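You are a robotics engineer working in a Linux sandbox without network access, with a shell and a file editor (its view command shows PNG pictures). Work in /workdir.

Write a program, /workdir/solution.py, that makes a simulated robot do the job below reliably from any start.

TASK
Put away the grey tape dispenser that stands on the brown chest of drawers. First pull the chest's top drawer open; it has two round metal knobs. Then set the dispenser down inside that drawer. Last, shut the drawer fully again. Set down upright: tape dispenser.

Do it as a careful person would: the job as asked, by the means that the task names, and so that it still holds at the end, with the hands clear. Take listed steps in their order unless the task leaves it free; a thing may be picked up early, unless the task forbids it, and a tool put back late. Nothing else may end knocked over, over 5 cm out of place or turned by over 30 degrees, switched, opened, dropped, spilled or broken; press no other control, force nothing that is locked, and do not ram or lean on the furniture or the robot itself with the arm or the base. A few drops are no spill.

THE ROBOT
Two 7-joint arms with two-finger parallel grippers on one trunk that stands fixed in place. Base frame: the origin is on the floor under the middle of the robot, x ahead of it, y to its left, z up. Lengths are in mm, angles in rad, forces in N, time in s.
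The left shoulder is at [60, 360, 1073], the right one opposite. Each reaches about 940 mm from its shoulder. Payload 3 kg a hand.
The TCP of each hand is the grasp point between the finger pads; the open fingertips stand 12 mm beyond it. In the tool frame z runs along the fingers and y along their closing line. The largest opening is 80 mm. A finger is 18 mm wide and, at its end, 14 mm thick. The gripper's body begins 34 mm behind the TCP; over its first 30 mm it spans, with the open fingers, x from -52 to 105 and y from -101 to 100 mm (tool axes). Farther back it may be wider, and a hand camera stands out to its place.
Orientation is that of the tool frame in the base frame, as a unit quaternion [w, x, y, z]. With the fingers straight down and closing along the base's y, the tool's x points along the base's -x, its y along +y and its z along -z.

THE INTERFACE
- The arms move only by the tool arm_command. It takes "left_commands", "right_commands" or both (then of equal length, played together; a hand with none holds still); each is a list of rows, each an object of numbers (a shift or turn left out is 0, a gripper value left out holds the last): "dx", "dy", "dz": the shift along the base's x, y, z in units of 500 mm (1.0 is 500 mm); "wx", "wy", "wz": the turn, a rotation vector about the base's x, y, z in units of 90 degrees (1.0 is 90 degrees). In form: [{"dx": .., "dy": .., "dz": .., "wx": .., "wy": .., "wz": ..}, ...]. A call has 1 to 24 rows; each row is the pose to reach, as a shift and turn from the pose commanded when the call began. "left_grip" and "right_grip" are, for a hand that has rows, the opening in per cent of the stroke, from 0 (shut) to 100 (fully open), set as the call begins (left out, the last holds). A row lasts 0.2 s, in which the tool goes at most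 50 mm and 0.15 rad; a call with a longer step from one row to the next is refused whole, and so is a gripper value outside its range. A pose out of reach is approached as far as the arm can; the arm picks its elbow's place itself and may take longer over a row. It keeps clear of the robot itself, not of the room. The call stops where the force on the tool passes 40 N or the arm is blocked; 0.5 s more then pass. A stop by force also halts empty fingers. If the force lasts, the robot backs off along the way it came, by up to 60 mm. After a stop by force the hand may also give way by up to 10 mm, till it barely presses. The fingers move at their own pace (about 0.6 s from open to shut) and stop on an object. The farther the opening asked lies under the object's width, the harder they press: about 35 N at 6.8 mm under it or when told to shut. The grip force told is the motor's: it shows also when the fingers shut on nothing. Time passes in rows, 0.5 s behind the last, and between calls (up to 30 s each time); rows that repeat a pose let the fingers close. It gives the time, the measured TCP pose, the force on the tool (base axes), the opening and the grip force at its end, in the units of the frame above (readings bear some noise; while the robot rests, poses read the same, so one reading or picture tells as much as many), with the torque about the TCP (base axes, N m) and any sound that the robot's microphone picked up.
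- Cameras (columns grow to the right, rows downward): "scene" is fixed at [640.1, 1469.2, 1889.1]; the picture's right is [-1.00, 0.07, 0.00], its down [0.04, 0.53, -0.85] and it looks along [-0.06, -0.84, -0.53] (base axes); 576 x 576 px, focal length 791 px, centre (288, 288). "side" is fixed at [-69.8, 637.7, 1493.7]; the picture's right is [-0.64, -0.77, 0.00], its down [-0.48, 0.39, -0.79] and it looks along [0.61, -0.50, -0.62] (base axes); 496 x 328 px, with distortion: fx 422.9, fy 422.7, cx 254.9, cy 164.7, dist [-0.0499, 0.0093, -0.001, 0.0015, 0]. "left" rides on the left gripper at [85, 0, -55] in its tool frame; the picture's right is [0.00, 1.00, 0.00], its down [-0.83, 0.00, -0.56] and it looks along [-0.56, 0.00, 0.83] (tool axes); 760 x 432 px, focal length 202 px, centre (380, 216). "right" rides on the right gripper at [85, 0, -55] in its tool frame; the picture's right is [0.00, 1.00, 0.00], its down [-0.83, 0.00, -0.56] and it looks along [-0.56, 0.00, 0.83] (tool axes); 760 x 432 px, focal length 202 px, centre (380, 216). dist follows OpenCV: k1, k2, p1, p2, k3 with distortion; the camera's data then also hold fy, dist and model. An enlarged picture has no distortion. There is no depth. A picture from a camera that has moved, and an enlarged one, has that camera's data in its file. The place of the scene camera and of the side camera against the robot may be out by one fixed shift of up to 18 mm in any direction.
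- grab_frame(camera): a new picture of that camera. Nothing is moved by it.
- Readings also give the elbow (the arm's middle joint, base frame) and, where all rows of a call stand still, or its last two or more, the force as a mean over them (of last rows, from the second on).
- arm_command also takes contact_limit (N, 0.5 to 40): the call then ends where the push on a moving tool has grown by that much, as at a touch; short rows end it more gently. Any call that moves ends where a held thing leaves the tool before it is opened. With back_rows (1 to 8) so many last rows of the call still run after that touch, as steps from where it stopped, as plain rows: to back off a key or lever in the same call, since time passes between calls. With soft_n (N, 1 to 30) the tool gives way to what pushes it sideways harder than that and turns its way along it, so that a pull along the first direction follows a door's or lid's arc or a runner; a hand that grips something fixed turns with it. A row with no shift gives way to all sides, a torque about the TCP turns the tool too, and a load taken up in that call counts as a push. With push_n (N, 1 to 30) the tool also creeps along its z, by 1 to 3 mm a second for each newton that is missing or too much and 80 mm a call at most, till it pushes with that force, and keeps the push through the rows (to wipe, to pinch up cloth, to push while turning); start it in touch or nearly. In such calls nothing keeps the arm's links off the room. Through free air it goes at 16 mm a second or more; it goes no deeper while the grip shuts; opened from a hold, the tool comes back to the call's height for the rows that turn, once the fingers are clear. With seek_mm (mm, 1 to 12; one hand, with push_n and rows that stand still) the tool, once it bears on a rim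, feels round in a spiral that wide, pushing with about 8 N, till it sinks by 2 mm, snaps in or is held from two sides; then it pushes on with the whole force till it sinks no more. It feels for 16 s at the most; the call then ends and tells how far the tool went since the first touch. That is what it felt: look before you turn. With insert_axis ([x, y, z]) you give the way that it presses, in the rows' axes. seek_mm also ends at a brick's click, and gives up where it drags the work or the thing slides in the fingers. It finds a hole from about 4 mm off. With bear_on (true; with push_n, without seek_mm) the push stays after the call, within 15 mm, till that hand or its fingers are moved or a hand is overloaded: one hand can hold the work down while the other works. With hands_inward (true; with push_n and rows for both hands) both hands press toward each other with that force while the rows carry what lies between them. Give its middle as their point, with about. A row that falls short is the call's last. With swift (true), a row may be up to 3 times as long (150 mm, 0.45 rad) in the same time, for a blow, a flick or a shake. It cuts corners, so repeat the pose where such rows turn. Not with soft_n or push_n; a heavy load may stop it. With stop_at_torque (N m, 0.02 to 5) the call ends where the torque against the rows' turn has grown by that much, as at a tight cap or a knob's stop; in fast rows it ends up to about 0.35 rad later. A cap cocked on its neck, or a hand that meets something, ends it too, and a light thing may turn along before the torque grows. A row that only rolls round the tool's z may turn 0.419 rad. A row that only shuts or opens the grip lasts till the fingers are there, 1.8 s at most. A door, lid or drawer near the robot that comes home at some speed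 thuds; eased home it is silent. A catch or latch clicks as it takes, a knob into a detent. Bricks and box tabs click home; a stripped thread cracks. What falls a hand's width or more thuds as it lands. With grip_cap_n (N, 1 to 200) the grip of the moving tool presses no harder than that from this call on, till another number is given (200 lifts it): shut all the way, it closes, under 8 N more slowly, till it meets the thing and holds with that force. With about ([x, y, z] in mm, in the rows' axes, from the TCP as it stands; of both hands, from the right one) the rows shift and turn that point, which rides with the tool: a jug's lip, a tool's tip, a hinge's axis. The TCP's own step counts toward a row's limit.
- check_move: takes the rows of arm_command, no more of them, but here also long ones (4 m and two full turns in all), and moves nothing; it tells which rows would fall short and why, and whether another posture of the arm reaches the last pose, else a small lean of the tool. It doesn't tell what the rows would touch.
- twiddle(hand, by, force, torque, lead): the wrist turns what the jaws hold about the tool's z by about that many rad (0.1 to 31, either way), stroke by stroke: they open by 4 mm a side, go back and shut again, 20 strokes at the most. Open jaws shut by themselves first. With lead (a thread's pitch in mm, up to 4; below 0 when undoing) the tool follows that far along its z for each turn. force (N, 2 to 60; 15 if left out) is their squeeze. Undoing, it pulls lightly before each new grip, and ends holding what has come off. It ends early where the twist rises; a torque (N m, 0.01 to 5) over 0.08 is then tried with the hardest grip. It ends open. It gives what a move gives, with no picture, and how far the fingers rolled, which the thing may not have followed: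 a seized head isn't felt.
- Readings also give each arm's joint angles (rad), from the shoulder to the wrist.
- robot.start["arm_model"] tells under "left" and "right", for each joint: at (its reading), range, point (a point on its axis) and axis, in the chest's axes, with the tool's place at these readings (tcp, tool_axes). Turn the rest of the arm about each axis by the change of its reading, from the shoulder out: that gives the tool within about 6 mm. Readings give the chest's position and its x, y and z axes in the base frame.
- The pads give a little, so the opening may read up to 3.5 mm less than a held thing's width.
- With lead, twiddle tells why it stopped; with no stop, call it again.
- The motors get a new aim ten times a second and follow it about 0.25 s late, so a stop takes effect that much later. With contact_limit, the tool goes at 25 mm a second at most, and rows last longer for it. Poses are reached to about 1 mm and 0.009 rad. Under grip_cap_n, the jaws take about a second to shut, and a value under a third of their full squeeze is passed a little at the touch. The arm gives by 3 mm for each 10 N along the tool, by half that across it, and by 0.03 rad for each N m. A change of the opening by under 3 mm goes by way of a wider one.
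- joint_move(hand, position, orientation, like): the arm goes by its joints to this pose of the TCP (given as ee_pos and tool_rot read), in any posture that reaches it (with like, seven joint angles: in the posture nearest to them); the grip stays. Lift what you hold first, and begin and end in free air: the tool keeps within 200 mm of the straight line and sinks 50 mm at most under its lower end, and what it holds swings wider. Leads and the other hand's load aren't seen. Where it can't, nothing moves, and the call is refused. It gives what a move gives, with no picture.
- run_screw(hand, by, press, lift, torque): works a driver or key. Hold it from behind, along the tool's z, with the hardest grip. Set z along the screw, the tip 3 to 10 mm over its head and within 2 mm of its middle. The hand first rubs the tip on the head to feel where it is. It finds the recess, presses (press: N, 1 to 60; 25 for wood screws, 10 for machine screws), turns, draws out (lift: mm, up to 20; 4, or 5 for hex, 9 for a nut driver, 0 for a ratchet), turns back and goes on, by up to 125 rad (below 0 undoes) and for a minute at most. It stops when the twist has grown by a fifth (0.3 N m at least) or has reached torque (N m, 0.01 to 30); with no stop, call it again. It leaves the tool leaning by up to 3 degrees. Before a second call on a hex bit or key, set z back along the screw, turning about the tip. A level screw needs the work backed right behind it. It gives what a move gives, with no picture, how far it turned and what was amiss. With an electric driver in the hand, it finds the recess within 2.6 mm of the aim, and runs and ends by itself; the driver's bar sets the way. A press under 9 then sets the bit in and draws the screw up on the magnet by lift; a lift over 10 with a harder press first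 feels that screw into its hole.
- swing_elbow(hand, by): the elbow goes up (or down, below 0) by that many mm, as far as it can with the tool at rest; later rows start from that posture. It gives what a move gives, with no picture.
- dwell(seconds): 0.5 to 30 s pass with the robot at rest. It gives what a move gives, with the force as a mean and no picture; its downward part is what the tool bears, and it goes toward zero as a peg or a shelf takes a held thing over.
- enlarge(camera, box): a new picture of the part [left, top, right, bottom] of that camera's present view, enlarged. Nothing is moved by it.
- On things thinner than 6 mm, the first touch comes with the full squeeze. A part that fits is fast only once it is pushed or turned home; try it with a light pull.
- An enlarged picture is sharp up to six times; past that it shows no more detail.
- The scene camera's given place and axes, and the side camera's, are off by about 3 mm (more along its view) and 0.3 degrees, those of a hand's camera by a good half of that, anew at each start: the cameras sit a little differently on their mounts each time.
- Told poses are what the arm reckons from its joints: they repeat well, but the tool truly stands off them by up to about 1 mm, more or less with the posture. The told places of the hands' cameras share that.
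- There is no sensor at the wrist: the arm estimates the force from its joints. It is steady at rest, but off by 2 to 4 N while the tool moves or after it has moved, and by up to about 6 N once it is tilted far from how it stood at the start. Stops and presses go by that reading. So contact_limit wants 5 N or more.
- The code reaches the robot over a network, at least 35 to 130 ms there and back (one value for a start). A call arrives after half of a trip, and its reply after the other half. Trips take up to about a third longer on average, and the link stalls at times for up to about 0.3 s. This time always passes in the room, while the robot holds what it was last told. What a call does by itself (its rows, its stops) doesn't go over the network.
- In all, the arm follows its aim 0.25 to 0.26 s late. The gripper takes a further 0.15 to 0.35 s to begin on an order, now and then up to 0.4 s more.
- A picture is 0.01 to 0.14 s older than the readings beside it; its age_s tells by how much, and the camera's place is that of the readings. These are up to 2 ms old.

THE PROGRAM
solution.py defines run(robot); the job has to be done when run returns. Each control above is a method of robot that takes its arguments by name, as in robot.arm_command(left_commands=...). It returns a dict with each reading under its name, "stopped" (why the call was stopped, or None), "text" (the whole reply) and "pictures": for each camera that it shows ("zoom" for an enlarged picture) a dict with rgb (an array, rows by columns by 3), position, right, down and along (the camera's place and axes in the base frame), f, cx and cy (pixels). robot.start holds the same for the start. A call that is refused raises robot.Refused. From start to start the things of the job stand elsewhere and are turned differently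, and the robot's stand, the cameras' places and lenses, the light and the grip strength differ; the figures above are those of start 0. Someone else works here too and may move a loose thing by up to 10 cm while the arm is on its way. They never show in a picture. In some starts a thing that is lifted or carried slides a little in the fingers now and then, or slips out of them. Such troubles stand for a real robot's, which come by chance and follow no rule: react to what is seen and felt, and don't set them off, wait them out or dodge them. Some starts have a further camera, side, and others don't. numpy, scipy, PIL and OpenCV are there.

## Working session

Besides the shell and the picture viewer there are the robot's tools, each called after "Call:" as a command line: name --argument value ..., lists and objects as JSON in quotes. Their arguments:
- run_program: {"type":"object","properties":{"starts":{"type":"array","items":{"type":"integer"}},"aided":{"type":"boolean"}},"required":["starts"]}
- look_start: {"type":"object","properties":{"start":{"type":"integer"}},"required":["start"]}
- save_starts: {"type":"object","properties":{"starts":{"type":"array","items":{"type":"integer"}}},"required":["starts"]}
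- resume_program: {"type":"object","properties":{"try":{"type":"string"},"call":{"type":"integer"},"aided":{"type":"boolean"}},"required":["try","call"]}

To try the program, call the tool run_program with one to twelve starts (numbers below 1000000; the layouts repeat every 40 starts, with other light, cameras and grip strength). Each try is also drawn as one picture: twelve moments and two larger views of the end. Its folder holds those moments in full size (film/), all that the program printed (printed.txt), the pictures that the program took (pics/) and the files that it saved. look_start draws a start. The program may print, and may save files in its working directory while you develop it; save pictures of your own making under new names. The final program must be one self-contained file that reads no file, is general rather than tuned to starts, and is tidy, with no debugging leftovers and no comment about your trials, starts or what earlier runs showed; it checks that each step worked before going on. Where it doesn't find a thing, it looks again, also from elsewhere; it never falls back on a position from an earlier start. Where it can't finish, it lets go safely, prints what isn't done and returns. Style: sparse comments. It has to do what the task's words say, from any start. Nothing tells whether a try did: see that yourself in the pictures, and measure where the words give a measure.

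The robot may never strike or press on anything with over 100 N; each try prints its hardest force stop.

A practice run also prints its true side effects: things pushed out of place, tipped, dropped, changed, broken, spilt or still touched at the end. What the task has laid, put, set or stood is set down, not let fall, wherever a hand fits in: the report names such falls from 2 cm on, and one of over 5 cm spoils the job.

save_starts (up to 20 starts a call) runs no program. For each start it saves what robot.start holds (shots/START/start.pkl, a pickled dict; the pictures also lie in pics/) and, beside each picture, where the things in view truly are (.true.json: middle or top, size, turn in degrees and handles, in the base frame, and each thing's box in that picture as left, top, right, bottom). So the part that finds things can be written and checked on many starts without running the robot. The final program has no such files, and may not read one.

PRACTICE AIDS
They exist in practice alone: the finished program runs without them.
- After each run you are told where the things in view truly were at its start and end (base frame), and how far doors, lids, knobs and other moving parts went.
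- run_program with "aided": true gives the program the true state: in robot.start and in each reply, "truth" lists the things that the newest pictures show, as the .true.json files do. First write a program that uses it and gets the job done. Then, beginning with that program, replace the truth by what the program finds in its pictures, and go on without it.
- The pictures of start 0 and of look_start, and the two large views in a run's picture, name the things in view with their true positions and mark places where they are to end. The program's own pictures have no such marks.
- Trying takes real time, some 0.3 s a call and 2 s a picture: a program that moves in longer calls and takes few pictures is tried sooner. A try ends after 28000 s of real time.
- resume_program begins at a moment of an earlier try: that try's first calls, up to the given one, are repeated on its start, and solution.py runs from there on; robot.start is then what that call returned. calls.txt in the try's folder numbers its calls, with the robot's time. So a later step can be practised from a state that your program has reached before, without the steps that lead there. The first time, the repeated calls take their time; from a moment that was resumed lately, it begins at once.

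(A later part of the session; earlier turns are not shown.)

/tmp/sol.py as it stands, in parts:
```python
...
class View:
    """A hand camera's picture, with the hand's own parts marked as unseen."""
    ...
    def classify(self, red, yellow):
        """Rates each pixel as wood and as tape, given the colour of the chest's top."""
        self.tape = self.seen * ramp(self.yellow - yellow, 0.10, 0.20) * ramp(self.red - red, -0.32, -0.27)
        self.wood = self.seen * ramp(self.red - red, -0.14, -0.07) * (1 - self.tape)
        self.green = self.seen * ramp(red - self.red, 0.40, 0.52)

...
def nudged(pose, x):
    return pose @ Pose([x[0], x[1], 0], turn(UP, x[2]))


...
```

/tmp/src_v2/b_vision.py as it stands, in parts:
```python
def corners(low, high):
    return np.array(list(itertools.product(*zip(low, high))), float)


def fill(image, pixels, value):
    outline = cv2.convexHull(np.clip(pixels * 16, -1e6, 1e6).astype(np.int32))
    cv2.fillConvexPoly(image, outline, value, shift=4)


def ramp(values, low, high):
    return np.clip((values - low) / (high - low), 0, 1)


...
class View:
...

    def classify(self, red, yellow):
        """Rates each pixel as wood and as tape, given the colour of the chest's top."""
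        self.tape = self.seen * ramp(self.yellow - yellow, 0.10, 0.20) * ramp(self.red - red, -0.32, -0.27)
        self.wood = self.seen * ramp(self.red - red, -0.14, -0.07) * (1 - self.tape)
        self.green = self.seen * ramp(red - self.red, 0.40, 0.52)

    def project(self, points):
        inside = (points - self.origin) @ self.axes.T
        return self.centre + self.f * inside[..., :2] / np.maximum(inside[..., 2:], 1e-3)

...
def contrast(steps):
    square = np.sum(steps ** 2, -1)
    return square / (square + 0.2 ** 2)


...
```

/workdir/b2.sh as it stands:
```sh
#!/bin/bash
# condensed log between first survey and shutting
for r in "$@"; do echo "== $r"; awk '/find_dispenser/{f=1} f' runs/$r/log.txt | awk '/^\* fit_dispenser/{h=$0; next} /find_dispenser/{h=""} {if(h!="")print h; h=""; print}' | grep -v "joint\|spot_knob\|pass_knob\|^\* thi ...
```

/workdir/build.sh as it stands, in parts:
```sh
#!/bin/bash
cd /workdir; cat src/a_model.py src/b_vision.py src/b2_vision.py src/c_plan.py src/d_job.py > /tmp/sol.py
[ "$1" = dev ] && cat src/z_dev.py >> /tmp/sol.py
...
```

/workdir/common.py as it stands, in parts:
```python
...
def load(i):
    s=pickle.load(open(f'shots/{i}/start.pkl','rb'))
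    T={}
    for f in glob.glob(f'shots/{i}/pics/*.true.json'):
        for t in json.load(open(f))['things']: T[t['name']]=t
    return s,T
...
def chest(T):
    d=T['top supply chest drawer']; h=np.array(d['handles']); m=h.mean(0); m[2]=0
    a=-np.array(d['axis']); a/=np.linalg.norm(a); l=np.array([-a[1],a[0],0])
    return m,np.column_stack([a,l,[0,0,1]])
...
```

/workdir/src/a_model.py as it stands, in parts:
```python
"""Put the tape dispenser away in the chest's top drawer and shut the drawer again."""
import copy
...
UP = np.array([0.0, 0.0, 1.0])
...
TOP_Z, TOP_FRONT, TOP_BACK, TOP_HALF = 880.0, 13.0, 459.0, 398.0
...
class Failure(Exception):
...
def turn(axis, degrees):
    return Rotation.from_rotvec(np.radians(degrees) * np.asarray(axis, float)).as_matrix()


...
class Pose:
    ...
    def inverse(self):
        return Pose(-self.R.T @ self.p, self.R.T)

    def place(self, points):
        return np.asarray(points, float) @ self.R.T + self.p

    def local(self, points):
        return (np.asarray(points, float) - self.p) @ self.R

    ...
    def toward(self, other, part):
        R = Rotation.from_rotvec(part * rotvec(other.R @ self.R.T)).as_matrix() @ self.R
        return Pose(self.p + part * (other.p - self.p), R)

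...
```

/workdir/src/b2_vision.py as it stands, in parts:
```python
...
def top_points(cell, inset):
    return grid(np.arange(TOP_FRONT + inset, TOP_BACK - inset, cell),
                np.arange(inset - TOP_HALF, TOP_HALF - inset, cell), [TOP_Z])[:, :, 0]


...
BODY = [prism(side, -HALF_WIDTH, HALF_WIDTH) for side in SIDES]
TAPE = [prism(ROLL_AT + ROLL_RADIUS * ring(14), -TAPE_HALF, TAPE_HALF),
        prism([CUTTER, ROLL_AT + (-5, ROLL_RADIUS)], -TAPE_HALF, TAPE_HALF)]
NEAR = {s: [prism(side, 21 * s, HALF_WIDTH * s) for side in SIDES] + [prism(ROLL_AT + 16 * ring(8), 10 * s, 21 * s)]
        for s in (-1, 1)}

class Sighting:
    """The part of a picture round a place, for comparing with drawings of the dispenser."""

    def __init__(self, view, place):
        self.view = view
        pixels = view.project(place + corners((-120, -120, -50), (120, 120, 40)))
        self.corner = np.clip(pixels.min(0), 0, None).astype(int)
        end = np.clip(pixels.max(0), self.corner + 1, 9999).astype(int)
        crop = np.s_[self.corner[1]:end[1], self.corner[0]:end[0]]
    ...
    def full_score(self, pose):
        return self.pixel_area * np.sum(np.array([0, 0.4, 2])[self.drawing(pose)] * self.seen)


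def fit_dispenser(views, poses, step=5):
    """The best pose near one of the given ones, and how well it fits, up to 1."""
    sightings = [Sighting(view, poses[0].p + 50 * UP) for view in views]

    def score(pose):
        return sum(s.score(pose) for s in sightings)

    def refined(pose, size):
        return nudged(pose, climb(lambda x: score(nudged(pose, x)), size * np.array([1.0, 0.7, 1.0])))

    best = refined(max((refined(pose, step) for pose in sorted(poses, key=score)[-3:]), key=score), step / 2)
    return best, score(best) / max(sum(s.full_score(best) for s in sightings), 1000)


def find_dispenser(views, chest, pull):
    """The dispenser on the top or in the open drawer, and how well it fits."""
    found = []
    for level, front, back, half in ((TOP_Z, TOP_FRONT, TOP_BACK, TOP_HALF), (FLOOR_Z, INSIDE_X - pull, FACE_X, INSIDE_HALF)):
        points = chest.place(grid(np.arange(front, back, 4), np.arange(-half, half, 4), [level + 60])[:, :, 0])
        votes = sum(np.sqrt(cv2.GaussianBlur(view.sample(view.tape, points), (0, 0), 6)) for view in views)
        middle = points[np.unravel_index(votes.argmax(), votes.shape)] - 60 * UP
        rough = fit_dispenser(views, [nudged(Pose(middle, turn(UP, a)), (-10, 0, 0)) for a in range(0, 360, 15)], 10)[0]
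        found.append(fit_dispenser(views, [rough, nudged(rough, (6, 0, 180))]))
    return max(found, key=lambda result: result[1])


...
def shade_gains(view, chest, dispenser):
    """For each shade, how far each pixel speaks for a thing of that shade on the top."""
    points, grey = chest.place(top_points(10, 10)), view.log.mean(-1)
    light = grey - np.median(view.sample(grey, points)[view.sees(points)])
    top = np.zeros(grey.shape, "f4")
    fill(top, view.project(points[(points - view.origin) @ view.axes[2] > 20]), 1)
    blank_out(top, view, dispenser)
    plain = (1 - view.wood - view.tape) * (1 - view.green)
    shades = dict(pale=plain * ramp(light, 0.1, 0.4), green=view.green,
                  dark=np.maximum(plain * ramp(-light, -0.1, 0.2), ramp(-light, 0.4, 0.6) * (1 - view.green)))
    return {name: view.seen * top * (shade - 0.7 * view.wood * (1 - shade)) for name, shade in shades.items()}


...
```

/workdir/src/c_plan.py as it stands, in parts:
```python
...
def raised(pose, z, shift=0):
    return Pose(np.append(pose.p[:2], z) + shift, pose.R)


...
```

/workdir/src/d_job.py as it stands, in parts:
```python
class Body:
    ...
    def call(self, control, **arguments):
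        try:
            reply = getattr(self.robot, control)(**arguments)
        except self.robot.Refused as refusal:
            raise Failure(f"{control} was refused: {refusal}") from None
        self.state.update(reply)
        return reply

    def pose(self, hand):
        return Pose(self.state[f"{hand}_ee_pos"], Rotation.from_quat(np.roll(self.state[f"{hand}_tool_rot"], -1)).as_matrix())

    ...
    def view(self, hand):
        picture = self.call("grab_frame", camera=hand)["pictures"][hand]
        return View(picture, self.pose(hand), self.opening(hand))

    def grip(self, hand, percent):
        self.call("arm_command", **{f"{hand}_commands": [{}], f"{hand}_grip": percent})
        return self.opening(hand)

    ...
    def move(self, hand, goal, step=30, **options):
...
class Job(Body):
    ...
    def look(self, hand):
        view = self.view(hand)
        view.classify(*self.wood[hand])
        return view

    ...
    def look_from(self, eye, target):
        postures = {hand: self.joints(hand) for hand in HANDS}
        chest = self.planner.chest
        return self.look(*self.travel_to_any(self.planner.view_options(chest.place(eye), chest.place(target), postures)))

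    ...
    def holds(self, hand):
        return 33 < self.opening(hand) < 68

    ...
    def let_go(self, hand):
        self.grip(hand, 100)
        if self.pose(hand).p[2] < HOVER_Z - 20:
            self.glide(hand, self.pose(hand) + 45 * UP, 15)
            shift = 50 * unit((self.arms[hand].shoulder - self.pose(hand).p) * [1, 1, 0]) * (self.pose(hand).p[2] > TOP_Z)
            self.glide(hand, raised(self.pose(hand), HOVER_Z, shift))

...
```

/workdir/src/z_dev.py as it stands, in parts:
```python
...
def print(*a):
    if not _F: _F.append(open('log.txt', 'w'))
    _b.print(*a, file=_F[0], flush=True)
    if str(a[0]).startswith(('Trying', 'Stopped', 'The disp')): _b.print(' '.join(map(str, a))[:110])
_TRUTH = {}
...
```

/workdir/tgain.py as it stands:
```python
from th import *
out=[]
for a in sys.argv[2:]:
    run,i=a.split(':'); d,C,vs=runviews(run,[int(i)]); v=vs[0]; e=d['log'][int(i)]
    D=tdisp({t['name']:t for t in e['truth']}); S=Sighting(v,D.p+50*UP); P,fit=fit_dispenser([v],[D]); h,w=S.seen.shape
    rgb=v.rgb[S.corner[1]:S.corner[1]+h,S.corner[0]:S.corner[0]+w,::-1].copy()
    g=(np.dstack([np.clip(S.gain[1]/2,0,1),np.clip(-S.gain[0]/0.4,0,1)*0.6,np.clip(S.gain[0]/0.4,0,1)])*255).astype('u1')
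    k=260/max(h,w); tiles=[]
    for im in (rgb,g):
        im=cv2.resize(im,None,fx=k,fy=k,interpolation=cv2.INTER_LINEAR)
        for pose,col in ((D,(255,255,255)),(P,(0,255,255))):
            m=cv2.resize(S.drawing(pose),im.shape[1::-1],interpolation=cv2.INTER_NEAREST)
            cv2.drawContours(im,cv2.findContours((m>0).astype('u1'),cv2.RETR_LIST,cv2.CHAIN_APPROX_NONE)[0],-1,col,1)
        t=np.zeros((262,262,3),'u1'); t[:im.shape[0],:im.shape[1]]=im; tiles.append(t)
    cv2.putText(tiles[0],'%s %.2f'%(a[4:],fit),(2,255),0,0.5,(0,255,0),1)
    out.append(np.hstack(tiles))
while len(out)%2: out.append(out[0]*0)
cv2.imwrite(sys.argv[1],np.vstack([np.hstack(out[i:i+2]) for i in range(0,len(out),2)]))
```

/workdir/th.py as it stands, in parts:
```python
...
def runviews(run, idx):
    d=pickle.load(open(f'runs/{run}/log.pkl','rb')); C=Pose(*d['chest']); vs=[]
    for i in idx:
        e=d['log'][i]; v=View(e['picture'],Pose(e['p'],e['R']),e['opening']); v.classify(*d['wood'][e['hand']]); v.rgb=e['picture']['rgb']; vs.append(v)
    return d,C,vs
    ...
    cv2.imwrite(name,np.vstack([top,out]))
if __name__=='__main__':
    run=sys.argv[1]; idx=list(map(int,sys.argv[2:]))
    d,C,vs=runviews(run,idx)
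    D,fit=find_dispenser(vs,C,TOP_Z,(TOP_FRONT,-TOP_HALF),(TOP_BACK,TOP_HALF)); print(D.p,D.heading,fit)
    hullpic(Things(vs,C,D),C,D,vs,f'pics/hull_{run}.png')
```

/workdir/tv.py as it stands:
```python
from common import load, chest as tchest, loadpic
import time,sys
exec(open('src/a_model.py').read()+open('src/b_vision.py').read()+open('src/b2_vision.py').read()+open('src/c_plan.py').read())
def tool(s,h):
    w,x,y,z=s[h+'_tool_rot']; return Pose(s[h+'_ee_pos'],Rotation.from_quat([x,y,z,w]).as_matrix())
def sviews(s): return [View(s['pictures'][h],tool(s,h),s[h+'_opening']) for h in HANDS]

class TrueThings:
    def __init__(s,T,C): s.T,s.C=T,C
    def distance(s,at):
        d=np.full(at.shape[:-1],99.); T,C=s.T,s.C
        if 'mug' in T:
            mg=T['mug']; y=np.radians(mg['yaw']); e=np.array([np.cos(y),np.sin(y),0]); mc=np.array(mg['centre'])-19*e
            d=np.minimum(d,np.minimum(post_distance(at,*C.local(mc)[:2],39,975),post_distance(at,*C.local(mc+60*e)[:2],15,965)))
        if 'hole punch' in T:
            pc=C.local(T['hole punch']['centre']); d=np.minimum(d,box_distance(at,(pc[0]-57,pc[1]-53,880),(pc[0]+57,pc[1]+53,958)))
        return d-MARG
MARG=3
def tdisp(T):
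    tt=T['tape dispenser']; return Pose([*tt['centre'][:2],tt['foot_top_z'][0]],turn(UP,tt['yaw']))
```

```bash
cd /workdir && cat > bench.py <<'E'
from th import *
import glob,os,re
from multiprocessing import Pool
def mkview(d,e):
    v=View(e['picture'],Pose(e['p'],e['R']),e['opening']); v.classify(*d['wood'][e['hand']],*([Pose(*d['chest'])] if View.classify.__code__.co_argcount>3 else [])); return v
def one(run):
    d=pickle.load(open(f'runs/{run}/log.pkl','rb')); out=[]
    if not d['chest']: return out
    C=Pose(*d['chest']); rng=np.random.default_rng(0)
    L=open(f'runs/{run}/'+('log.txt' if os.path.exists(f'runs/{run}/log.txt') else 'printed.txt')).read().split('\n')
    last=None; done=set(); prev=''
    def truth(i):
        t=[t for t in d['log'][i]['truth'] or [] if t['name']=='tape dispenser']
        return tdisp({'tape dispenser':t[0]}) if t and t[0]['tilt']<3 else None
    for k,l in enumerate(L):
        m=re.search(r'view#(\d+)',l)
        if not m: continue
        i=int(m.group(1)); D=truth(i)
        if D is None or d['log'][i]['opening']<70: continue
        nxt=[]
        for x in L[k+1:]:
            if not x.startswith('*'): break
            nxt.append(x)
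        key=(tuple(np.round(np.array(d['log'][i]['p'])/20)),tuple(D.p))
        if key in done or not nxt: continue
        done.add(key)
        if any(x.startswith('* things') for x in nxt) or (any(x.startswith('* find_d') for x in nxt) and L[k-1].find('joint')>0 and 'find_disp' in ''.join(L[max(k-5,0):k])):
            if 'S' not in MODE: continue
            vs=[mkview(d,d['log'][j]) for j in (i-2,i-1,i)]
            for n in (2,3):
                t=time.process_time(); P,fit=find_dispenser(vs[:n],C,280); E=D.inverse()@P
                out.append(('S%d'%n,run,i,D.p[2],*E.p,E.heading,fit,time.process_time()-t))
        elif len(nxt)==1 and nxt[0].startswith('* fit_d') and d['log'][i]['p'][2]<1080 and 'V' in MODE:
            v=mkview(d,d['log'][i])
            for rep in range(2):
                t=time.process_time(); P,fit=fit_dispenser([v],[nudged(D,rng.normal(size=3)*[3,3,2])]); E=D.inverse()@P
                out.append(('V',run,i,D.p[2],*E.p,E.heading,fit,time.process_time()-t))
    return out
MODE=sys.argv[1]
if __name__=='__main__':
    runs=[r.split('/')[1] for pat in sys.argv[2:] for r in sorted(glob.glob(f'runs/{pat}*/log.pkl'))]
    cv2.setNumThreads(1)
    res=sum(Pool(os.cpu_count()).map(one,runs),[])
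    for r in res:
        if (np.abs(r[4:7]).max()>6 or abs(r[7])>4 or r[8]<0.5): print(r[0],r[1],r[2],int(r[3]),np.round(r[4:7]),round(r[7]),round(r[8],2))
    for kind in ('S2','S3','V'):
        for lv in (880,715):
            a=np.array([r[4:] for r in res if r[0]==kind and abs(r[3]-lv)<20])
            if len(a): print(kind,lv,len(a),'med|e|',np.median(np.abs(a[:,[0,1,3]]),0).round(1),'p95',np.percentile(np.abs(a[:,[0,1,3]]),95,axis=0).round(1),'fit min/med',a[:,4].min().round(2),np.median(a[:,4]).round(2),'t',a[:,5].mean().round(2))
E
nproc; export OMP_NUM_THREADS=1 OPENBLAS_NUM_THREADS=1; time python bench.py SV 01
```

```text
2
V 010_start7 33 715 [13.  1.  0.] -2 0.61
V 011_start15 11 880 [ 7. -3.  0.] 1 0.61
V 011_start15 11 880 [ 7. -3.  0.] 1 0.61
V 011_start15 12 880 [-1. -1.  0.] 10 0.66
V 011_start15 12 880 [-1. -2.  0.] 9 0.67
V 011_start15 36 880 [6. 2. 0.] 0 0.71
V 011_start15 36 880 [7. 2. 0.] 1 0.72
S2 011_start24 10 880 [ 6. -1. -0.] -2 0.78
S2 011_start24 15 880 [ 7. -1. -0.] -3 0.76
V 012_start15 11 880 [ 7. -3.  0.] 1 0.61
V 012_start15 11 880 [ 7. -3.  0.] 1 0.61
V 012_start23 16 715 [-7. -1.  0.] 0 0.82
V 013_start20 13 715 [18. -2.  0.] -2 0.62
V 013_start20 13 715 [17. -1.  0.] -1 0.63
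V 013_start32 27 880 [-21.  -1.   0.] 0 0.7
V 013_start32 27 880 [-21.  -1.   0.] 0 0.7
S2 013_start32 30 880 [-52.  -5.  -0.] 6 0.53
S2 013_start35 20 715 [-1. -0. -0.] -1 0.45
S2 013_start4 15 880 [54. -2.  0.] 179 0.41
S3 013_start4 15 880 [ 564. -450. -165.] 48 0.5
S2 013_start5 10 880 [-8.  1. -0.] 1 0.79
S2 880 52 med|e| [1.1 1.  0.7] p95 [7.8 3.6 2.4] fit min/med 0.41 0.79 t 0.45
S2 715 1 med|e| [1.  0.4 1. ] p95 [1.  0.4 1. ] fit min/med 0.45 0.45 t 0.48
S3 880 52 med|e| [1.  0.8 0.4] p95 [3.7 3.  1.8] fit min/med 0.5 0.82 t 0.64
S3 715 1 med|e| [0.1 0.4 0.5] p95 [0.1 0.4 0.5] fit min/med 0.52 0.52 t 0.71
V 880 230 med|e| [1.3 0.8 0.4] p95 [5.2 2.2 1.5] fit min/med 0.61 0.89 t 0.04
V 715 38 med|e| [3.  0.5 0.8] p95 [13.8  2.4  2.1] fit min/med 0.6 0.76 t 0.02
real	0m43.416s
user	1m11.123s
sys	0m1.733s
```

```bash
cd /workdir && python - <<'E'
s=open('src/b_vision.py').read()
s=s.replace('''    def classify(self, red, yellow):
        """Rates each pixel as wood and as tape, given the colour of the chest's top."""
''','''    def classify(self, red, yellow, chest):
        """Rates each pixel as wood, tape and green, given the colour of the chest's top."""
        points = chest.place(top_points(8, 0))
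        self.top = np.zeros_like(self.seen)
        fill(self.top, self.project(points[(points - self.origin) @ self.axes[2] > 20]), 1)
''')
open('src/b_vision.py','w').write(s)
s=open('src/b2_vision.py').read()
old=s[s.index("class Sighting:"):s.index("def fit_dispenser")]
new='''import os
EW,EB,ES,EC=[float(x) for x in os.environ.get('EP','3,0.3,1.2,0.25').split(',')]
class Sighting:
    """The part of a picture round a place, for comparing with drawings of the dispenser."""

    def __init__(self, view, place):
        pixels = view.project(place + corners((-120, -120, -50), (120, 120, 40)))
        size = np.array(view.seen.shape[::-1])
        self.view, self.corner = view, np.clip(pixels.min(0), 0, size - 4).astype(int)
        end = np.clip(pixels.max(0), self.corner + 4, size).astype(int)
        crop = np.s_[self.corner[1]:end[1], self.corner[0]:end[0]]
        ground, tape, self.seen, log = view.wood[crop], view.tape[crop], view.seen[crop], view.log[crop]
        other, grey = self.seen - ground - tape, log.mean(-1)
        if place[2] > TOP_Z:
            ground, other = ground * ramp(grey - np.percentile(grey, 60), -0.8, -0.5), other * view.top[crop]
        else:
            white = other * ramp(grey - np.percentile(grey, 75), -0.45, -0.25)
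            ground, other = ground + white, other - white
        self.mm = max((place - view.origin) @ view.axes[2], 60) / view.f
        self.gain = (0.4 * (other - ground) - tape, 2 * tape - ground)
        blur = max(0.5, ES / self.mm)
        slope = np.concatenate(np.gradient(cv2.GaussianBlur(log, (0, 0), blur), axis=(0, 1)), -1) * np.hypot(blur, 1) * 0.5 / EC
        self.edges = self.seen * (contrast(slope) - EB)

    def drawing(self, pose):
        image = np.zeros(self.seen.shape, np.uint8)
        side = pose.local(self.view.origin)[1]
        near = NEAR[np.sign(side)] if abs(side) > 21 else []
        for parts, label in ((BODY, 1), (TAPE, 2), (near, 1)):
            for part in parts:
                fill(image, self.view.project(pose.place(part)) - self.corner, label)
        return image

    def areas(self, image):
        return self.mm ** 2 * (self.gain[0][image == 1].sum() + self.gain[1][image == 2].sum())

    def score(self, pose):
        image = self.drawing(pose)
        outline = cv2.morphologyEx(image, cv2.MORPH_GRADIENT, cv2.getStructuringElement(cv2.MORPH_CROSS, (3, 3))) > 0
        return self.areas(image) + EW * self.mm * self.edges[outline].sum()

    def share(self, pose):
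        image = self.drawing(pose)
        return np.array([self.areas(image), self.mm ** 2 * np.sum(np.array([0, 0.4, 2])[image] * self.seen)])


'''
s=s.replace(old,new)
s=s.replace("    return best, score(best) / max(sum(s.full_score(best) for s in sightings), 1000)","    got, most = sum(s.share(best) for s in sightings)\n    return best, got / max(most, 1000)")
s=s.replace("[nudged(Pose(middle, turn(UP, a)), (-10, 0, 0)) for a in range(0, 360, 15)], 10)[0]","[nudged(Pose(middle, turn(UP, a)), (x, 0, 0)) for a in range(0, 360, 15) for x in (-35, -10, 15, 40)], 8)[0]")
s=s.replace('''    top = np.zeros(grey.shape, "f4")
    fill(top, view.project(points[(points - view.origin) @ view.axes[2] > 20]), 1)
''','''    top = view.top.copy()
''')
open('src/b2_vision.py','w').write(s)
s=open('src/d_job.py').read()
s=s.replace("view.classify(*self.wood[hand])","view.classify(*self.wood[hand], self.planner.chest)")
open('src/d_job.py','w').write(s)
s=open('th.py').read()
s=s.replace("v.classify(*d['wood'][e['hand']])","v.classify(*d['wood'][e['hand']],C)")
open('th.py','w').write(s)
E
export OMP_NUM_THREADS=1 OPENBLAS_NUM_THREADS=1; for p in 0,0.3,1.2,0.25 3,0.3,1.2,0.25 8,0.3,1.2,0.25; do echo "--- $p"; EP=$p python bench.py V 01 | uniq -w 22; done
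```

```text
--- 0,0.3,1.2,0.25
V 010_start7 33 715 [13.  1.  0.] -2 0.61
V 011_start15 11 880 [ 7. -3.  0.] 1 0.61
V 011_start15 36 880 [6. 2. 0.] 0 0.71
V 012_start15 11 880 [ 7. -3.  0.] 1 0.6
V 013_start20 13 715 [16. -2.  0.] -3 0.61
V 880 230 med|e| [1.3 0.8 0.4] p95 [4.6 2.2 1.5] fit min/med 0.6 0.89 t 0.08
V 715 38 med|e| [3.  0.5 0.8] p95 [13.7  2.3  2.2] fit min/med 0.6 0.76 t 0.04
--- 3,0.3,1.2,0.25
V 010_start7 33 715 [9. 1. 0.] 0 0.62
V 011_start24 12 880 [ 7. -2.  0.] 0 0.9
V 880 230 med|e| [1.3 0.7 0.4] p95 [4.5 2.2 1.1] fit min/med 0.58 0.89 t 0.08
V 715 38 med|e| [2.2 0.6 0.4] p95 [4.8 2.1 1.2] fit min/med 0.56 0.76 t 0.04
--- 8,0.3,1.2,0.25
V 010_start7 33 715 [9. 2. 0.] -1 0.62
V 011_start24 12 880 [ 7. -2.  0.] -1 0.91
V 013_start4 12 880 [ 6. -1.  0.] -1 0.74
V 880 230 med|e| [1.5 0.7 0.4] p95 [4.4 2.3 1.2] fit min/med 0.58 0.88 t 0.07
V 715 38 med|e| [2.  0.8 0.3] p95 [5.7 2.3 1. ] fit min/med 0.54 0.75 t 0.03
```

```bash
cd /workdir && export OMP_NUM_THREADS=1 OPENBLAS_NUM_THREADS=1; for p in 4,0.4,1.2,0.25 4,0.3,2,0.25 4,0.3,1.2,0.45; do echo "--- $p"; EP=$p python bench.py V 01 | uniq -w 22; done; EP=4,0.3,1.2,0.25 python bench.py S 01
```

```text
--- 4,0.4,1.2,0.25
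V 011_start24 12 880 [ 7. -2.  0.] 0 0.9
V 013_start4 12 880 [7. 0. 0.] 1 0.79
V 880 230 med|e| [1.4 0.7 0.4] p95 [4.3 2.3 1.1] fit min/med 0.58 0.89 t 0.07
V 715 38 med|e| [2.1 0.8 0.4] p95 [3.6 2.1 1.3] fit min/med 0.56 0.76 t 0.03
--- 4,0.3,2,0.25
V 011_start15 36 880 [6. 2. 0.] 1 0.71
V 011_start24 12 880 [ 7. -2.  0.] -1 0.9
V 013_start4 12 880 [6. 0. 0.] 0 0.77
V 880 230 med|e| [1.3 0.8 0.4] p95 [4.4 2.2 1. ] fit min/med 0.57 0.89 t 0.07
V 715 38 med|e| [2.  0.8 0.6] p95 [4.8 2.2 1.3] fit min/med 0.56 0.75 t 0.04
--- 4,0.3,1.2,0.45
V 010_start7 33 715 [7. 2. 0.] -1 0.62
V 011_start15 11 880 [ 7. -3.  0.] 0 0.6
V 011_start15 36 880 [6. 2. 0.] 1 0.71
V 011_start24 12 880 [ 7. -2.  0.] 0 0.9
V 013_start4 12 880 [7. 0. 0.] 1 0.79
V 880 230 med|e| [1.3 0.7 0.4] p95 [4.5 2.2 1.3] fit min/med 0.58 0.89 t 0.07
V 715 38 med|e| [2.1 0.8 0.3] p95 [5.1 2.1 1.1] fit min/med 0.56 0.75 t 0.03
S2 011_start24 10 880 [ 6. -1. -0.] -2 0.78
S2 011_start24 15 880 [ 7.  0. -0.] -1 0.75
S2 013_start35 20 715 [-1.  0. -0.] 1 0.45
S2 013_start5 10 880 [-7.  1. -0.] 0 0.72
S2 880 52 med|e| [1.2 1.  0.5] p95 [5.2 2.7 1.9] fit min/med 0.7 0.79 t 0.65
S2 715 1 med|e| [1.4 0.5 0.9] p95 [1.4 0.5 0.9] fit min/med 0.45 0.45 t 0.71
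S3 880 52 med|e| [1.1 0.8 0.4] p95 [3.  2.8 1. ] fit min/med 0.68 0.82 t 0.92
S3 715 1 med|e| [1.3 0.4 0.4] p95 [1.3 0.4 0.4] fit min/med 0.52 0.52 t 1.27
```

```bash
cd /workdir && python - <<'E'
s=open('src/b2_vision.py').read()
s=s.replace("import os\nEW,EB,ES,EC=[float(x) for x in os.environ.get('EP','3,0.3,1.2,0.25').split(',')]\n","")
s=s.replace("max(0.5, ES / self.mm)","max(0.5, 1.2 / self.mm)").replace('''        slope = np.concatenate(np.gradient(cv2.GaussianBlur(log, (0, 0), blur), axis=(0, 1)), -1) * np.hypot(blur, 1) * 0.5 / EC
        self.edges = self.seen * (contrast(slope) - EB)''','''        slope = np.concatenate(np.gradient(cv2.GaussianBlur(log, (0, 0), blur), axis=(0, 1)), -1)
        self.edges = self.seen * (contrast(2 * np.hypot(blur, 1) * slope) - 0.4)''').replace("EW * self.mm","4 * self.mm")
open('src/b2_vision.py','w').write(s)
E
python tgain.py pics/gain.png 013_start35:18 013_start35:19 013_start35:20 013_start35:21; for r in 35 3 5; do ./b2.sh 013_start$r | grep -B9 -A8 "slipped\|left the tool" | cut -c1-140 | head -32; done
```

```text
  118.8 view#16 right ([716.0, 8.0, 916.0], -69.0, 0, [880.0, 952.0])
* fit_dispenser (<[715.5   8.  880. ] -67.7>, 0.90) 0.0s
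  121.5 arm_c r [719.2  -0.8 976.6] F [-1.2 -0.5  1.3] op 79.6    
  121.5 view#17 right ([716.0, 8.0, 916.0], -69.0, 0, [880.0, 952.0])
* fit_dispenser (<[714.8   7.7 880. ] -68.0>, 0.78) 0.1s
  124.7 arm_c r [718.4  -1.6 922. ] F [0.6 1.3 0.7] op 79.6  {'contact_limit': 10}  
  126.6 arm_c r [718.4  -1.6 922.2] F [2.7 2.5 0.2] op 58.1  {'right_grip': 0}  
  127.9 arm_c r [718.1  -1.4 965.6] F [-0.3  0.2 -7.9] op 58.1    
  131.9 arm_c r [ 669.9 -189.4  965.9] F [-1.   1.5 -6.5] op 57.8    
  134.9 arm_c r [ 670.1 -188.9  831.5] F [-1.4  0.7 -1.8] op 0.0   stopped in row 13 (right hand): the held thing left the tool
     TEXT ['heard: thud', 'stopped in row 13 (right hand): the held thing left the tool
  136.6 arm_c r [ 670.  -189.   832.2] F [-1.5  0.  -0.3] op 79.9  {'right_grip': 100}  
  138.2 arm_c r [ 670.1 -189.2  877.1] F [-0.6  0.8 -1.6] op 79.9    
  140.8 arm_c r [ 669.4 -188.6 1060.5] F [-0.4  1.  -2.3] op 79.9    
Trying again: the right hand stayed 56 mm from its goal (stopped in row 13 (right hand): the held thing left the tool
  142.7 view#18 right ([676.0, -183.0, 751.0], -90.0, 0, [715.0, 787.0])
  145.8 view#19 right ([676.0, -183.0, 751.0], -90.0, 0, [715.0, 787.0])
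* find_dispenser (<[ 675.6 -183.   715. ] -90.5>, 0.45) 0.5s
  148.8 view#20 right ([676.0, -183.0, 751.0], -90.0, 0, [715.0, 787.0])
* find_dispenser (<[ 676.  -182.7  715. ] -90.0>, 0.52) 0.8s
* carry_options (8, (1.63, right, Grip(lean=0, x=10, z=38, flipped=True, roll=0), <[ 705.3 -242.7  715. ] -89.9>, 45)) 6.9s
  158.7 view#21 right ([676.0, -183.0, 751.0], -90.0, 0, [715.0, 787.0])
* fit_dispenser (<[ 675.9 -179.3  715. ] -89.2>, 0.76) 0.0s
* find_dispenser (<[ 731.8 -153.6  880. ] 3.1>, 0.85) 0.6s
* carry_options (8, (4.95, right, Grip(lean=15, x=8, z=36, flipped=True, roll=0), <[451.5  88.  715. ] -45.0>, 45)) 4.1s
  71.1 view#11 right ([732.0, -154.0, 916.0], 3.0, 0, [880.0, 952.0])
* fit_dispenser (<[ 731.5 -154.5  880. ] 3.9>, 0.89) 0.0s
  73.9 arm_c r [ 726.3 -154.6  976.8] F [ 0.1 -1.1  0.2] op 80.0    
  73.9 view#12 right ([732.0, -154.0, 916.0], 3.0, 0, [880.0, 952.0])
* fit_dispenser (<[ 732.1 -155.3  880. ] 3.0>, 0.88) 0.0s
  77.5 arm_c r [ 739.6 -154.9  919.7] F [ 0.9 -0.4  0.6] op 80.0  {'contact_limit': 10}  
  79.4 arm_c r [ 739.6 -154.7  919.7] F [-1.2  0.1  1.6] op 58.0  {'right_grip': 0}  
  81.6 arm_c r [ 739.5 -155.3  964. ] F [-0.7 -0.8  0.5] op 0.0   stopped in row 4 (right hand): the held thing left the tool
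  83.2 arm_c r [ 739.6 -155.4  964.1] F [ 0.4 -1.1  1.3] op 79.7  {'right_grip': 100}  
  84.8 arm_c r [ 739.2 -155.4 1009.2] F [-0.2 -1.7 -0.6] op 79.7    
  86.2 arm_c r [ 691.8 -170.4 1059.3] F [-0.4 -0.4 -0.7] op 79.7    
Trying again: the dispenser slipped out of the fingers
  91.6 view#13 right ([733.0, -156.0, 916.0], 5.0, 0, [880.0, 952.0])
  95.2 view#14 right ([733.0, -156.0, 916.0], 5.0, 0, [880.0, 952.0])
* find_dispenser (<[ 733. -155.  880.] 5.1>, 0.83) 0.4s
  98.2 view#15 right ([733.0, -156.0, 916.0], 5.0, 0, [880.0, 952.0])
* find_dispenser (<[ 733.  -154.9  880. ] 5.2>, 0.86) 0.5s
* carry_options (8, (4.98, right, Grip(lean=15, x=8, z=36, flipped=True, roll=0), <[451.5  88.  715. ] -45.0>, 45)) 4.3s
  109.3 view#16 right ([733.0, -156.0, 916.0], 5.0, 0, [880.0, 952.0])
* fit_dispenser (<[ 731.9 -157.4  880. ] 4.2>, 0.90) 0.0s
* find_dispenser (<[879.7 273.1 880. ] -168.3>, 0.81) 0.7s
* carry_options (8, (4.38, left, Grip(lean=-15, x=16, z=40, flipped=False, roll=0), <[625.  -83.5 715. ] -164.7>, 45)) 6.0s
  113.3 view#16 left ([879.0, 272.0, 916.0], -169.0, 0, [880.0, 952.0])
* fit_dispenser (<[876.2 270.  880. ] -168.1>, 0.93) 0.0s
  116.0 arm_c l [848.6 263.9 977.2] F [-0.4  1.5 -0.3] op 79.9    
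  116.0 view#17 left ([879.0, 272.0, 916.0], -169.0, 0, [880.0, 952.0])
* fit_dispenser (<[876.6 271.  880. ] -168.4>, 0.92) 0.1s
  119.2 arm_c l [860.3 267.8 923.3] F [-0.9  1.3  0. ] op 79.9  {'contact_limit': 10}  
  120.9 arm_c l [860.3 268.1 923.3] F [-0.7  1.3 -0.7] op 58.1  {'left_grip': 0}  
  123.0 arm_c l [860.  267.3 967.7] F [-1.1  1.6 -2.1] op 0.0   stopped in row 4 (left hand): the held thing left the tool
  124.8 arm_c l [860.  267.3 967.6] F [-0.8  1.5 -1.9] op 79.5  {'left_grip': 100}  
  126.3 arm_c l [ 860.1  267.  1012.9] F [-1.   1.3 -1.3] op 79.5    
  127.7 arm_c l [ 810.3  273.2 1059.7] F [-0.3  1.5 -1.7] op 79.5    
Trying again: the dispenser slipped out of the fingers
  137.1 view#18 right ([874.0, 270.0, 916.0], -168.0, 0, [880.0, 952.0])
  140.3 view#19 right ([874.0, 270.0, 916.0], -168.0, 0, [880.0, 952.0])
* find_dispenser (<[876.8 271.3 880. ] -166.3>, 0.78) 0.5s
  149.0 view#20 left ([874.0, 270.0, 916.0], -168.0, 0, [880.0, 952.0])
* find_dispenser (<[875.9 271.3 880. ] -165.9>, 0.79) 0.7s
* carry_options (8, (6.30, left, Grip(lean=-30, x=22, z=39.5, flipped=False, roll=0), <[587.3 -22.1 715. ] -164.7>, 45)) 4.6s
  160.5 view#21 left ([874.0, 270.0, 916.0], -168.0, 0, [880.0, 952.0])
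* fit_dispenser (<[871.9 268.9 880. ] -166.6>, 0.92) 0.0s
```

View /workdir/pics/gain.png

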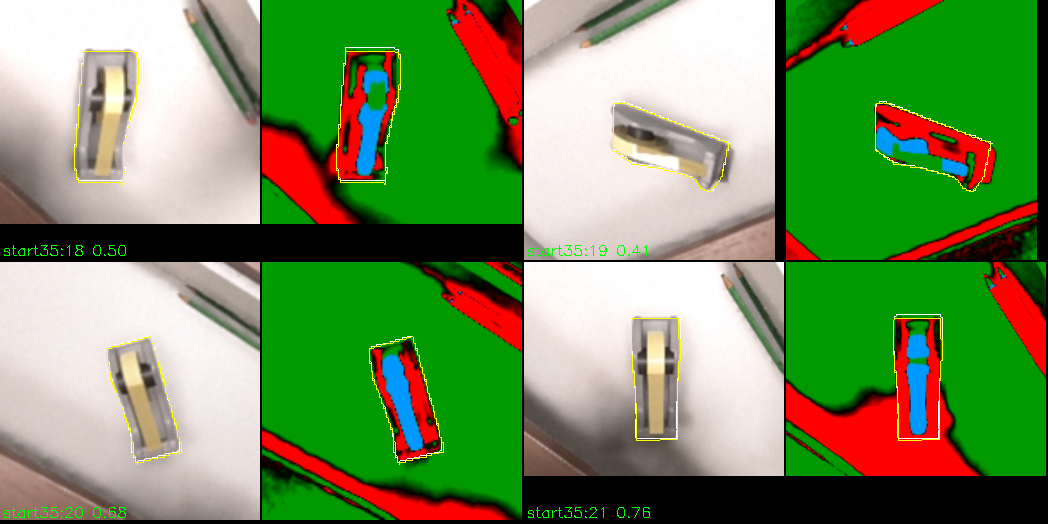

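```bash
cd /workdir && python - <<'E'
s=open('src/b2_vision.py').read()
old=s[s.index("        ground, tape, self.seen, log ="):s.index("        blur = max(0.5")]
new='''        wood, tape, self.seen, log = view.wood[crop], view.tape[crop], view.seen[crop], view.log[crop]
        other, grey = self.seen - wood - tape, log.mean(-1)
        if place[2] > TOP_Z:
            wood, other = wood * ramp(grey - np.percentile(grey, 60), -0.8, -0.5), other * view.top[crop]
        else:
            other = other * (1 - 2 * ramp(grey - np.percentile(grey, 75), -0.35, -0.15))
        self.gain = (0.4 * (other - wood) - tape, 2 * tape - wood)
        self.mm = max((place - view.origin) @ view.axes[2], 60) / view.f
'''
s=s.replace(old,new)
open('src/b2_vision.py','w').write(s)
E
cat > src/z_drop.py <<'E'


# ---- practice harness: opens the fingers over the top's edge
_bring = Job.bring
_RNG = np.random.default_rng(int(_tm.time() * 1000) % 100000)
_DROPS = [5]
def _b2(self, hand, way, end):
    if _DROPS[0] <= 0: return _bring(self, hand, way, end)
    _DROPS[0] -= 1
    C = self.planner.chest
    t = _TRUTH['tape dispenser']; D = Pose([*t['centre'][:2], t['foot_top_z'][0]], turn(UP, t['yaw']))
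    G = D.inverse() @ self.pose(hand)
    D = raised(D, TOP_Z + 45)
    self.move(hand, D @ G, 18)
    if self.holds(hand):
        goal = raised(end @ G.inverse(), TOP_Z + 45)
        if C.local(D.p)[0] > 0: D = Pose(D.toward(goal, 0.6).p, D.toward(goal, 0.6).R)
        reach = (C.local(D.place(corners((-75, -29, 0), (75, 29, 0))))[:, 0].max() - C.local(D.p)[0])
        part = _RNG.uniform(0, 1)
        D = D + C.R[:, 0] * (TOP_FRONT - part * reach - C.local(D.p)[0])
        self.move(hand, D @ G, 25)
        self.grip(hand, 100); self.call('dwell', seconds=1.0)
        self.let_go(hand); self.look(hand)
        t = _TRUTH['tape dispenser']
        print('Trying DROP hd %.0f part %.2f of %.0f ->' % ((C.inverse() @ D).heading, part, reach), np.round(C.local(t['centre'])), 'tilt', t['tilt'], t['foot_top_z'], 'yaw %.0f' % (t['yaw'] - C.heading))
        if t['tilt'] > 15 and _STOP:
            self.survey_views = [self.look_from((30 - self.planner.pull / 2, y, 1190), (60, 0.7 * y, 880)) for y in (-170, 250)]
            over = C.local(t['centre']); self.look_from((over[0] - 50, over[1] + 30, 1210), over + (20, 30, 0))
            raise SystemExit
    raise Failure('dropped')
_STOP = True
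Job.bring = _b2
Job.shut_drawer = lambda self: None
_run2 = run
def run(robot):
    try: _run2(robot)
    except SystemExit: pass
E
cat > build.sh <<'E'
#!/bin/bash
cd /workdir; cat src/a_model.py src/b_vision.py src/b2_vision.py src/c_plan.py src/d_job.py > /tmp/sol.py
[ -n "$1" ] && cat src/z_dev.py >> /tmp/sol.py
[ -n "$1" ] && [ "$1" != dev ] && cat src/z_$1.py >> /tmp/sol.py
python -c "import ast;ast.parse(open('/tmp/sol.py').read())" && cp /tmp/sol.py solution.py; wc -l solution.py
E
export OMP_NUM_THREADS=1 OPENBLAS_NUM_THREADS=1; python bench.py SV 013 | uniq -w 22; ./build.sh drop
```

```text
V 013_start4 12 880 [7. 0. 0.] 1 0.79
S2 013_start5 10 880 [-7.  1. -0.] 0 0.72
S2 880 15 med|e| [1.7 0.6 0.5] p95 [5.1 2.7 1.2] fit min/med 0.7 0.77 t 0.68
S2 715 1 med|e| [1.4 0.4 0.8] p95 [1.4 0.4 0.8] fit min/med 0.64 0.64 t 0.65
S3 880 15 med|e| [1.2 1.  0.4] p95 [3.  1.6 0.9] fit min/med 0.68 0.81 t 0.99
S3 715 1 med|e| [1.5 0.4 0.2] p95 [1.5 0.4 0.2] fit min/med 0.68 0.68 t 1.04
V 880 60 med|e| [1.2 0.9 0.5] p95 [3.2 2.1 1. ] fit min/med 0.64 0.89 t 0.08
V 715 16 med|e| [1.5 0.8 0.2] p95 [3.1 1.6 0.7] fit min/med 0.67 0.85 t 0.04
1203 solution.py
```

Call:
run_program --starts '[6,8,10,11,12,13]' --aided true

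```text
start 6: the program ran to its end; ended at 117 s after 61 calls; force stops 0; side effects: dispenser tipped; dispenser was dropped, not set down; tape dispenser was let fall 19 cm into its place; picture: runs/014_start6/film.png
truly, at the start (base frame, mm): top supply chest drawer middle [888.0, 110.0, 749.0], slid to 0.0 (shut 0.0, open 343.0); tape dispenser middle [834.0, 74.0, 916.0], turned -23.0 degrees; mug middle [747.0, 239.0, 927.0], turned -115.0 degrees
truly, at the end (base frame, mm): top supply chest drawer middle [675.0, -103.0, 749.0], slid to 300.2 (shut 0.0, open 343.0); tape dispenser middle [612.0, -79.0, 744.0], turned -19.0 degrees; top supply chest drawer inside top [718.0, -60.0, 715.0], turned -45.0 degrees; mug middle [747.0, 239.0, 927.0], turned -115.0 degrees; pencil middle [566.0, -137.0, 725.0], turned -38.0 degrees; pencil middle [567.0, -136.0, 719.0], turned -43.0 degrees; pencil middle [557.0, -142.0, 719.0], turned -45.0 degrees; marker pen middle [426.0, 20.0, 724.0], turned -41.0 degrees
truly, parts that move: top supply chest drawer slides from 0 (shut) to 343 (open) mm: 0 at the start, 0 to 300.2 on the way, 300.2 at the end; hole punch lever turns from 0 (shut) to 16 (open) degrees: -0 at the start, -0 to -0 on the way, -0 at the end; second supply chest drawer slides from 0 (shut) to 343 (open) mm: 0 at the start, 0 to 0 on the way, 0 at the end
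Trying DROP hd -108 part 0.23 of 51 -> [-157.   59.  744.] tilt 90 [715.0, 773.0] yaw -64

start 8: the program ran to its end; ended at 128 s after 71 calls; force stops 0; side effects: dispenser tipped; dispenser was dropped, not set down; tape dispenser was let fall 21 cm into its place; picture: runs/014_start8/film.png
truly, at the start (base frame, mm): top supply chest drawer middle [805.0, -50.0, 749.0], slid to 0.0 (shut 0.0, open 343.0); tape dispenser middle [861.0, -65.0, 916.0], turned 178.0 degrees; folded cleaning cloth middle [877.0, -320.0, 890.0], turned -90.0 degrees; mug middle [797.0, 178.0, 927.0], turned -160.0 degrees; hole punch lever middle [970.0, 48.0, 938.0], turned to -0.0 degrees (shut 0.0, open 16.0)
truly, at the end (base frame, mm): top supply chest drawer middle [505.0, -50.0, 749.0], slid to 300.2 (shut 0.0, open 343.0); tape dispenser middle [506.0, -16.0, 744.0], turned 52.0 degrees; top supply chest drawer inside top [566.0, -50.0, 715.0], turned -90.0 degrees; mug middle [797.0, 178.0, 927.0], turned -160.0 degrees; pencil middle [411.0, 5.0, 726.0], turned -92.0 degrees; pencil middle [396.0, 6.0, 719.0], turned -92.0 degrees
truly, parts that move: top supply chest drawer slides from 0 (shut) to 343 (open) mm: 0 at the start, 0 to 300.2 on the way, 300.2 at the end; hole punch lever turns from 0 (shut) to 16 (open) degrees: -0 at the start, -0 to -0 on the way, -0 at the end; second supply chest drawer slides from 0 (shut) to 343 (open) mm: 0 at the start, 0 to 0 on the way, 0 at the end
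Trying again: the dispenser is no longer where it was
Trying DROP hd 162 part 0.64 of 80 -> [-130.   32.  744.] tilt 90 [715.0, 773.0] yaw 52

start 10: the program ran to its end; ended at 134 s after 72 calls; force stops 0; side effects: dispenser was dropped, not set down; picture: runs/014_start10/film.png
truly, at the start (base frame, mm): top supply chest drawer middle [755.0, -100.0, 749.0], slid to 0.0 (shut 0.0, open 343.0); tape dispenser middle [760.0, -102.0, 916.0], turned 38.0 degrees; mug middle [776.0, 220.0, 927.0], turned -160.0 degrees; folded cleaning cloth middle [827.0, -370.0, 890.0], turned -90.0 degrees
truly, at the end (base frame, mm): top supply chest drawer middle [457.0, -100.0, 749.0], slid to 298.4 (shut 0.0, open 343.0); tape dispenser middle [592.0, -143.0, 751.0], turned -52.0 degrees; top supply chest drawer inside top [518.0, -100.0, 715.0], turned -90.0 degrees; folded cleaning cloth middle [827.0, -370.0, 890.0], turned -90.0 degrees; mug middle [776.0, 220.0, 927.0], turned -160.0 degrees; hole punch lever middle [949.0, 90.0, 938.0], turned to -0.0 degrees (shut 0.0, open 16.0)
truly, parts that move: top supply chest drawer slides from 0 (shut) to 343 (open) mm: 0 at the start, 0 to 298.4 on the way, 298.4 at the end; hole punch lever turns from 0 (shut) to 16 (open) degrees: -0 at the start, -0 to -0 on the way, -0 at the end; second supply chest drawer slides from 0 (shut) to 343 (open) mm: 0 at the start, 0 to 0 on the way, 0 at the end
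Trying again: the dispenser is no longer where it was
Trying DROP hd 46 part 0.57 of 73 -> [  4. -43. 751.] tilt 0 [715.0, 787.0] yaw -52
Trying again: dropped
The dispenser slipped into the drawer and stands where it can't be taken up again.
The dispenser stands in the top drawer, and the drawer is shut.

start 11: the program ran to its end; ended at 102 s after 56 calls; force stops 0; side effects: dispenser tipped; dispenser was dropped, not set down; tape dispenser was let fall 21 cm into its place; picture: runs/014_start11/film.png
truly, at the start (base frame, mm): top supply chest drawer middle [755.0, -200.0, 749.0], slid to 0.0 (shut 0.0, open 343.0); tape dispenser middle [918.0, -134.0, 916.0], turned -178.0 degrees; mug middle [818.0, 120.0, 927.0], turned -160.0 degrees; folded cleaning cloth middle [827.0, -470.0, 890.0], turned -90.0 degrees
truly, at the end (base frame, mm): top supply chest drawer middle [456.0, -200.0, 749.0], slid to 299.6 (shut 0.0, open 343.0); tape dispenser middle [459.0, -125.0, 744.0], turned 35.0 degrees; top supply chest drawer inside top [516.0, -200.0, 715.0], turned -90.0 degrees; pencil middle [362.0, -145.0, 726.0], turned -92.0 degrees; pencil middle [362.0, -146.0, 719.0], turned -92.0 degrees; pencil middle [346.0, -144.0, 719.0], turned -92.0 degrees; marker pen middle [366.0, 62.0, 724.0], turned -86.0 degrees
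truly, parts that move: top supply chest drawer slides from 0 (shut) to 343 (open) mm: 0 at the start, 0 to 299.6 on the way, 299.6 at the end; hole punch lever turns from 0 (shut) to 16 (open) degrees: -0 at the start, -0 to -0 on the way, -0 at the end; second supply chest drawer slides from 0 (shut) to 343 (open) mm: 0 at the start, 0 to 0 on the way, 0 at the end
Trying DROP hd 145 part 0.29 of 78 -> [-126.   75.  744.] tilt 90 [715.0, 773.0] yaw 35

start 12: the program ran to its end; ended at 108 s after 68 calls; force stops 1, the hardest at 40 N; side effects: dispenser tipped; dispenser was dropped, not set down; picture: runs/014_start12/film.png
truly, at the start (base frame, mm): top supply chest drawer middle [958.0, 39.0, 749.0], slid to 0.0 (shut 0.0, open 343.0); tape dispenser middle [836.0, 35.0, 916.0], turned -133.0 degrees; mug middle [775.0, 211.0, 927.0], turned -115.0 degrees; hole punch lever middle [989.0, 241.0, 938.0], turned to -0.0 degrees (shut 0.0, open 16.0); hole punch middle [982.0, 249.0, 899.0], turned 45.0 degrees
truly, at the end (base frame, mm): top supply chest drawer middle [749.0, -171.0, 749.0], slid to 296.6 (shut 0.0, open 343.0); tape dispenser middle [603.0, -73.0, 749.0], turned -6.0 degrees; top supply chest drawer inside top [791.0, -128.0, 715.0], turned -45.0 degrees; mug middle [775.0, 211.0, 927.0], turned -115.0 degrees; marker pen middle [489.0, -56.0, 724.0], turned -48.0 degrees; pencil middle [643.0, -199.0, 726.0], turned -47.0 degrees; pencil middle [644.0, -199.0, 719.0], turned -47.0 degrees; pencil middle [631.0, -208.0, 719.0], turned -48.0 degrees
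truly, parts that move: top supply chest drawer slides from 0 (shut) to 343 (open) mm: 0 at the start, 0 to 296.7 on the way, 296.6 at the end; hole punch lever turns from 0 (shut) to 16 (open) degrees: -0 at the start, -0 to -0 on the way, -0 at the end; second supply chest drawer slides from 0 (shut) to 343 (open) mm: 0 at the start, 0 to 0 on the way, 0 at the end
Trying DROP hd -134 part 0.47 of 73 -> [-160.  174.  749.] tilt 100 [708.0, 791.0] yaw -51

start 13: the program ran to its end; ended at 133 s after 72 calls; force stops 0; side effects: dispenser tipped; dispenser was dropped, not set down; tape dispenser was let fall 21 cm into its place; picture: runs/014_start13/film.png
truly, at the start (base frame, mm): top supply chest drawer middle [923.0, 4.0, 749.0], slid to 0.0 (shut 0.0, open 343.0); tape dispenser middle [907.0, -13.0, 916.0], turned -160.0 degrees; mug middle [711.0, 204.0, 927.0], turned -115.0 degrees
truly, at the end (base frame, mm): top supply chest drawer middle [711.0, -208.0, 749.0], slid to 299.8 (shut 0.0, open 343.0); tape dispenser middle [506.0, -62.0, 744.0], turned -32.0 degrees; top supply chest drawer inside top [754.0, -165.0, 715.0], turned -45.0 degrees; mug middle [711.0, 204.0, 927.0], turned -115.0 degrees; marker pen middle [439.0, -90.0, 725.0], turned -45.0 degrees
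truly, parts that move: top supply chest drawer slides from 0 (shut) to 343 (open) mm: 0 at the start, 0 to 300.2 on the way, 299.8 at the end; hole punch lever turns from 0 (shut) to 16 (open) degrees: -0 at the start, -0 to -0 on the way, -0 at the end; second supply chest drawer slides from 0 (shut) to 343 (open) mm: 0 at the start, 0 to 0 on the way, 0 at the end
Trying again: the dispenser is no longer where it was
Trying DROP hd -162 part 0.66 of 80 -> [-174.  250.  744.] tilt 90 [715.0, 773.0] yaw -77
```

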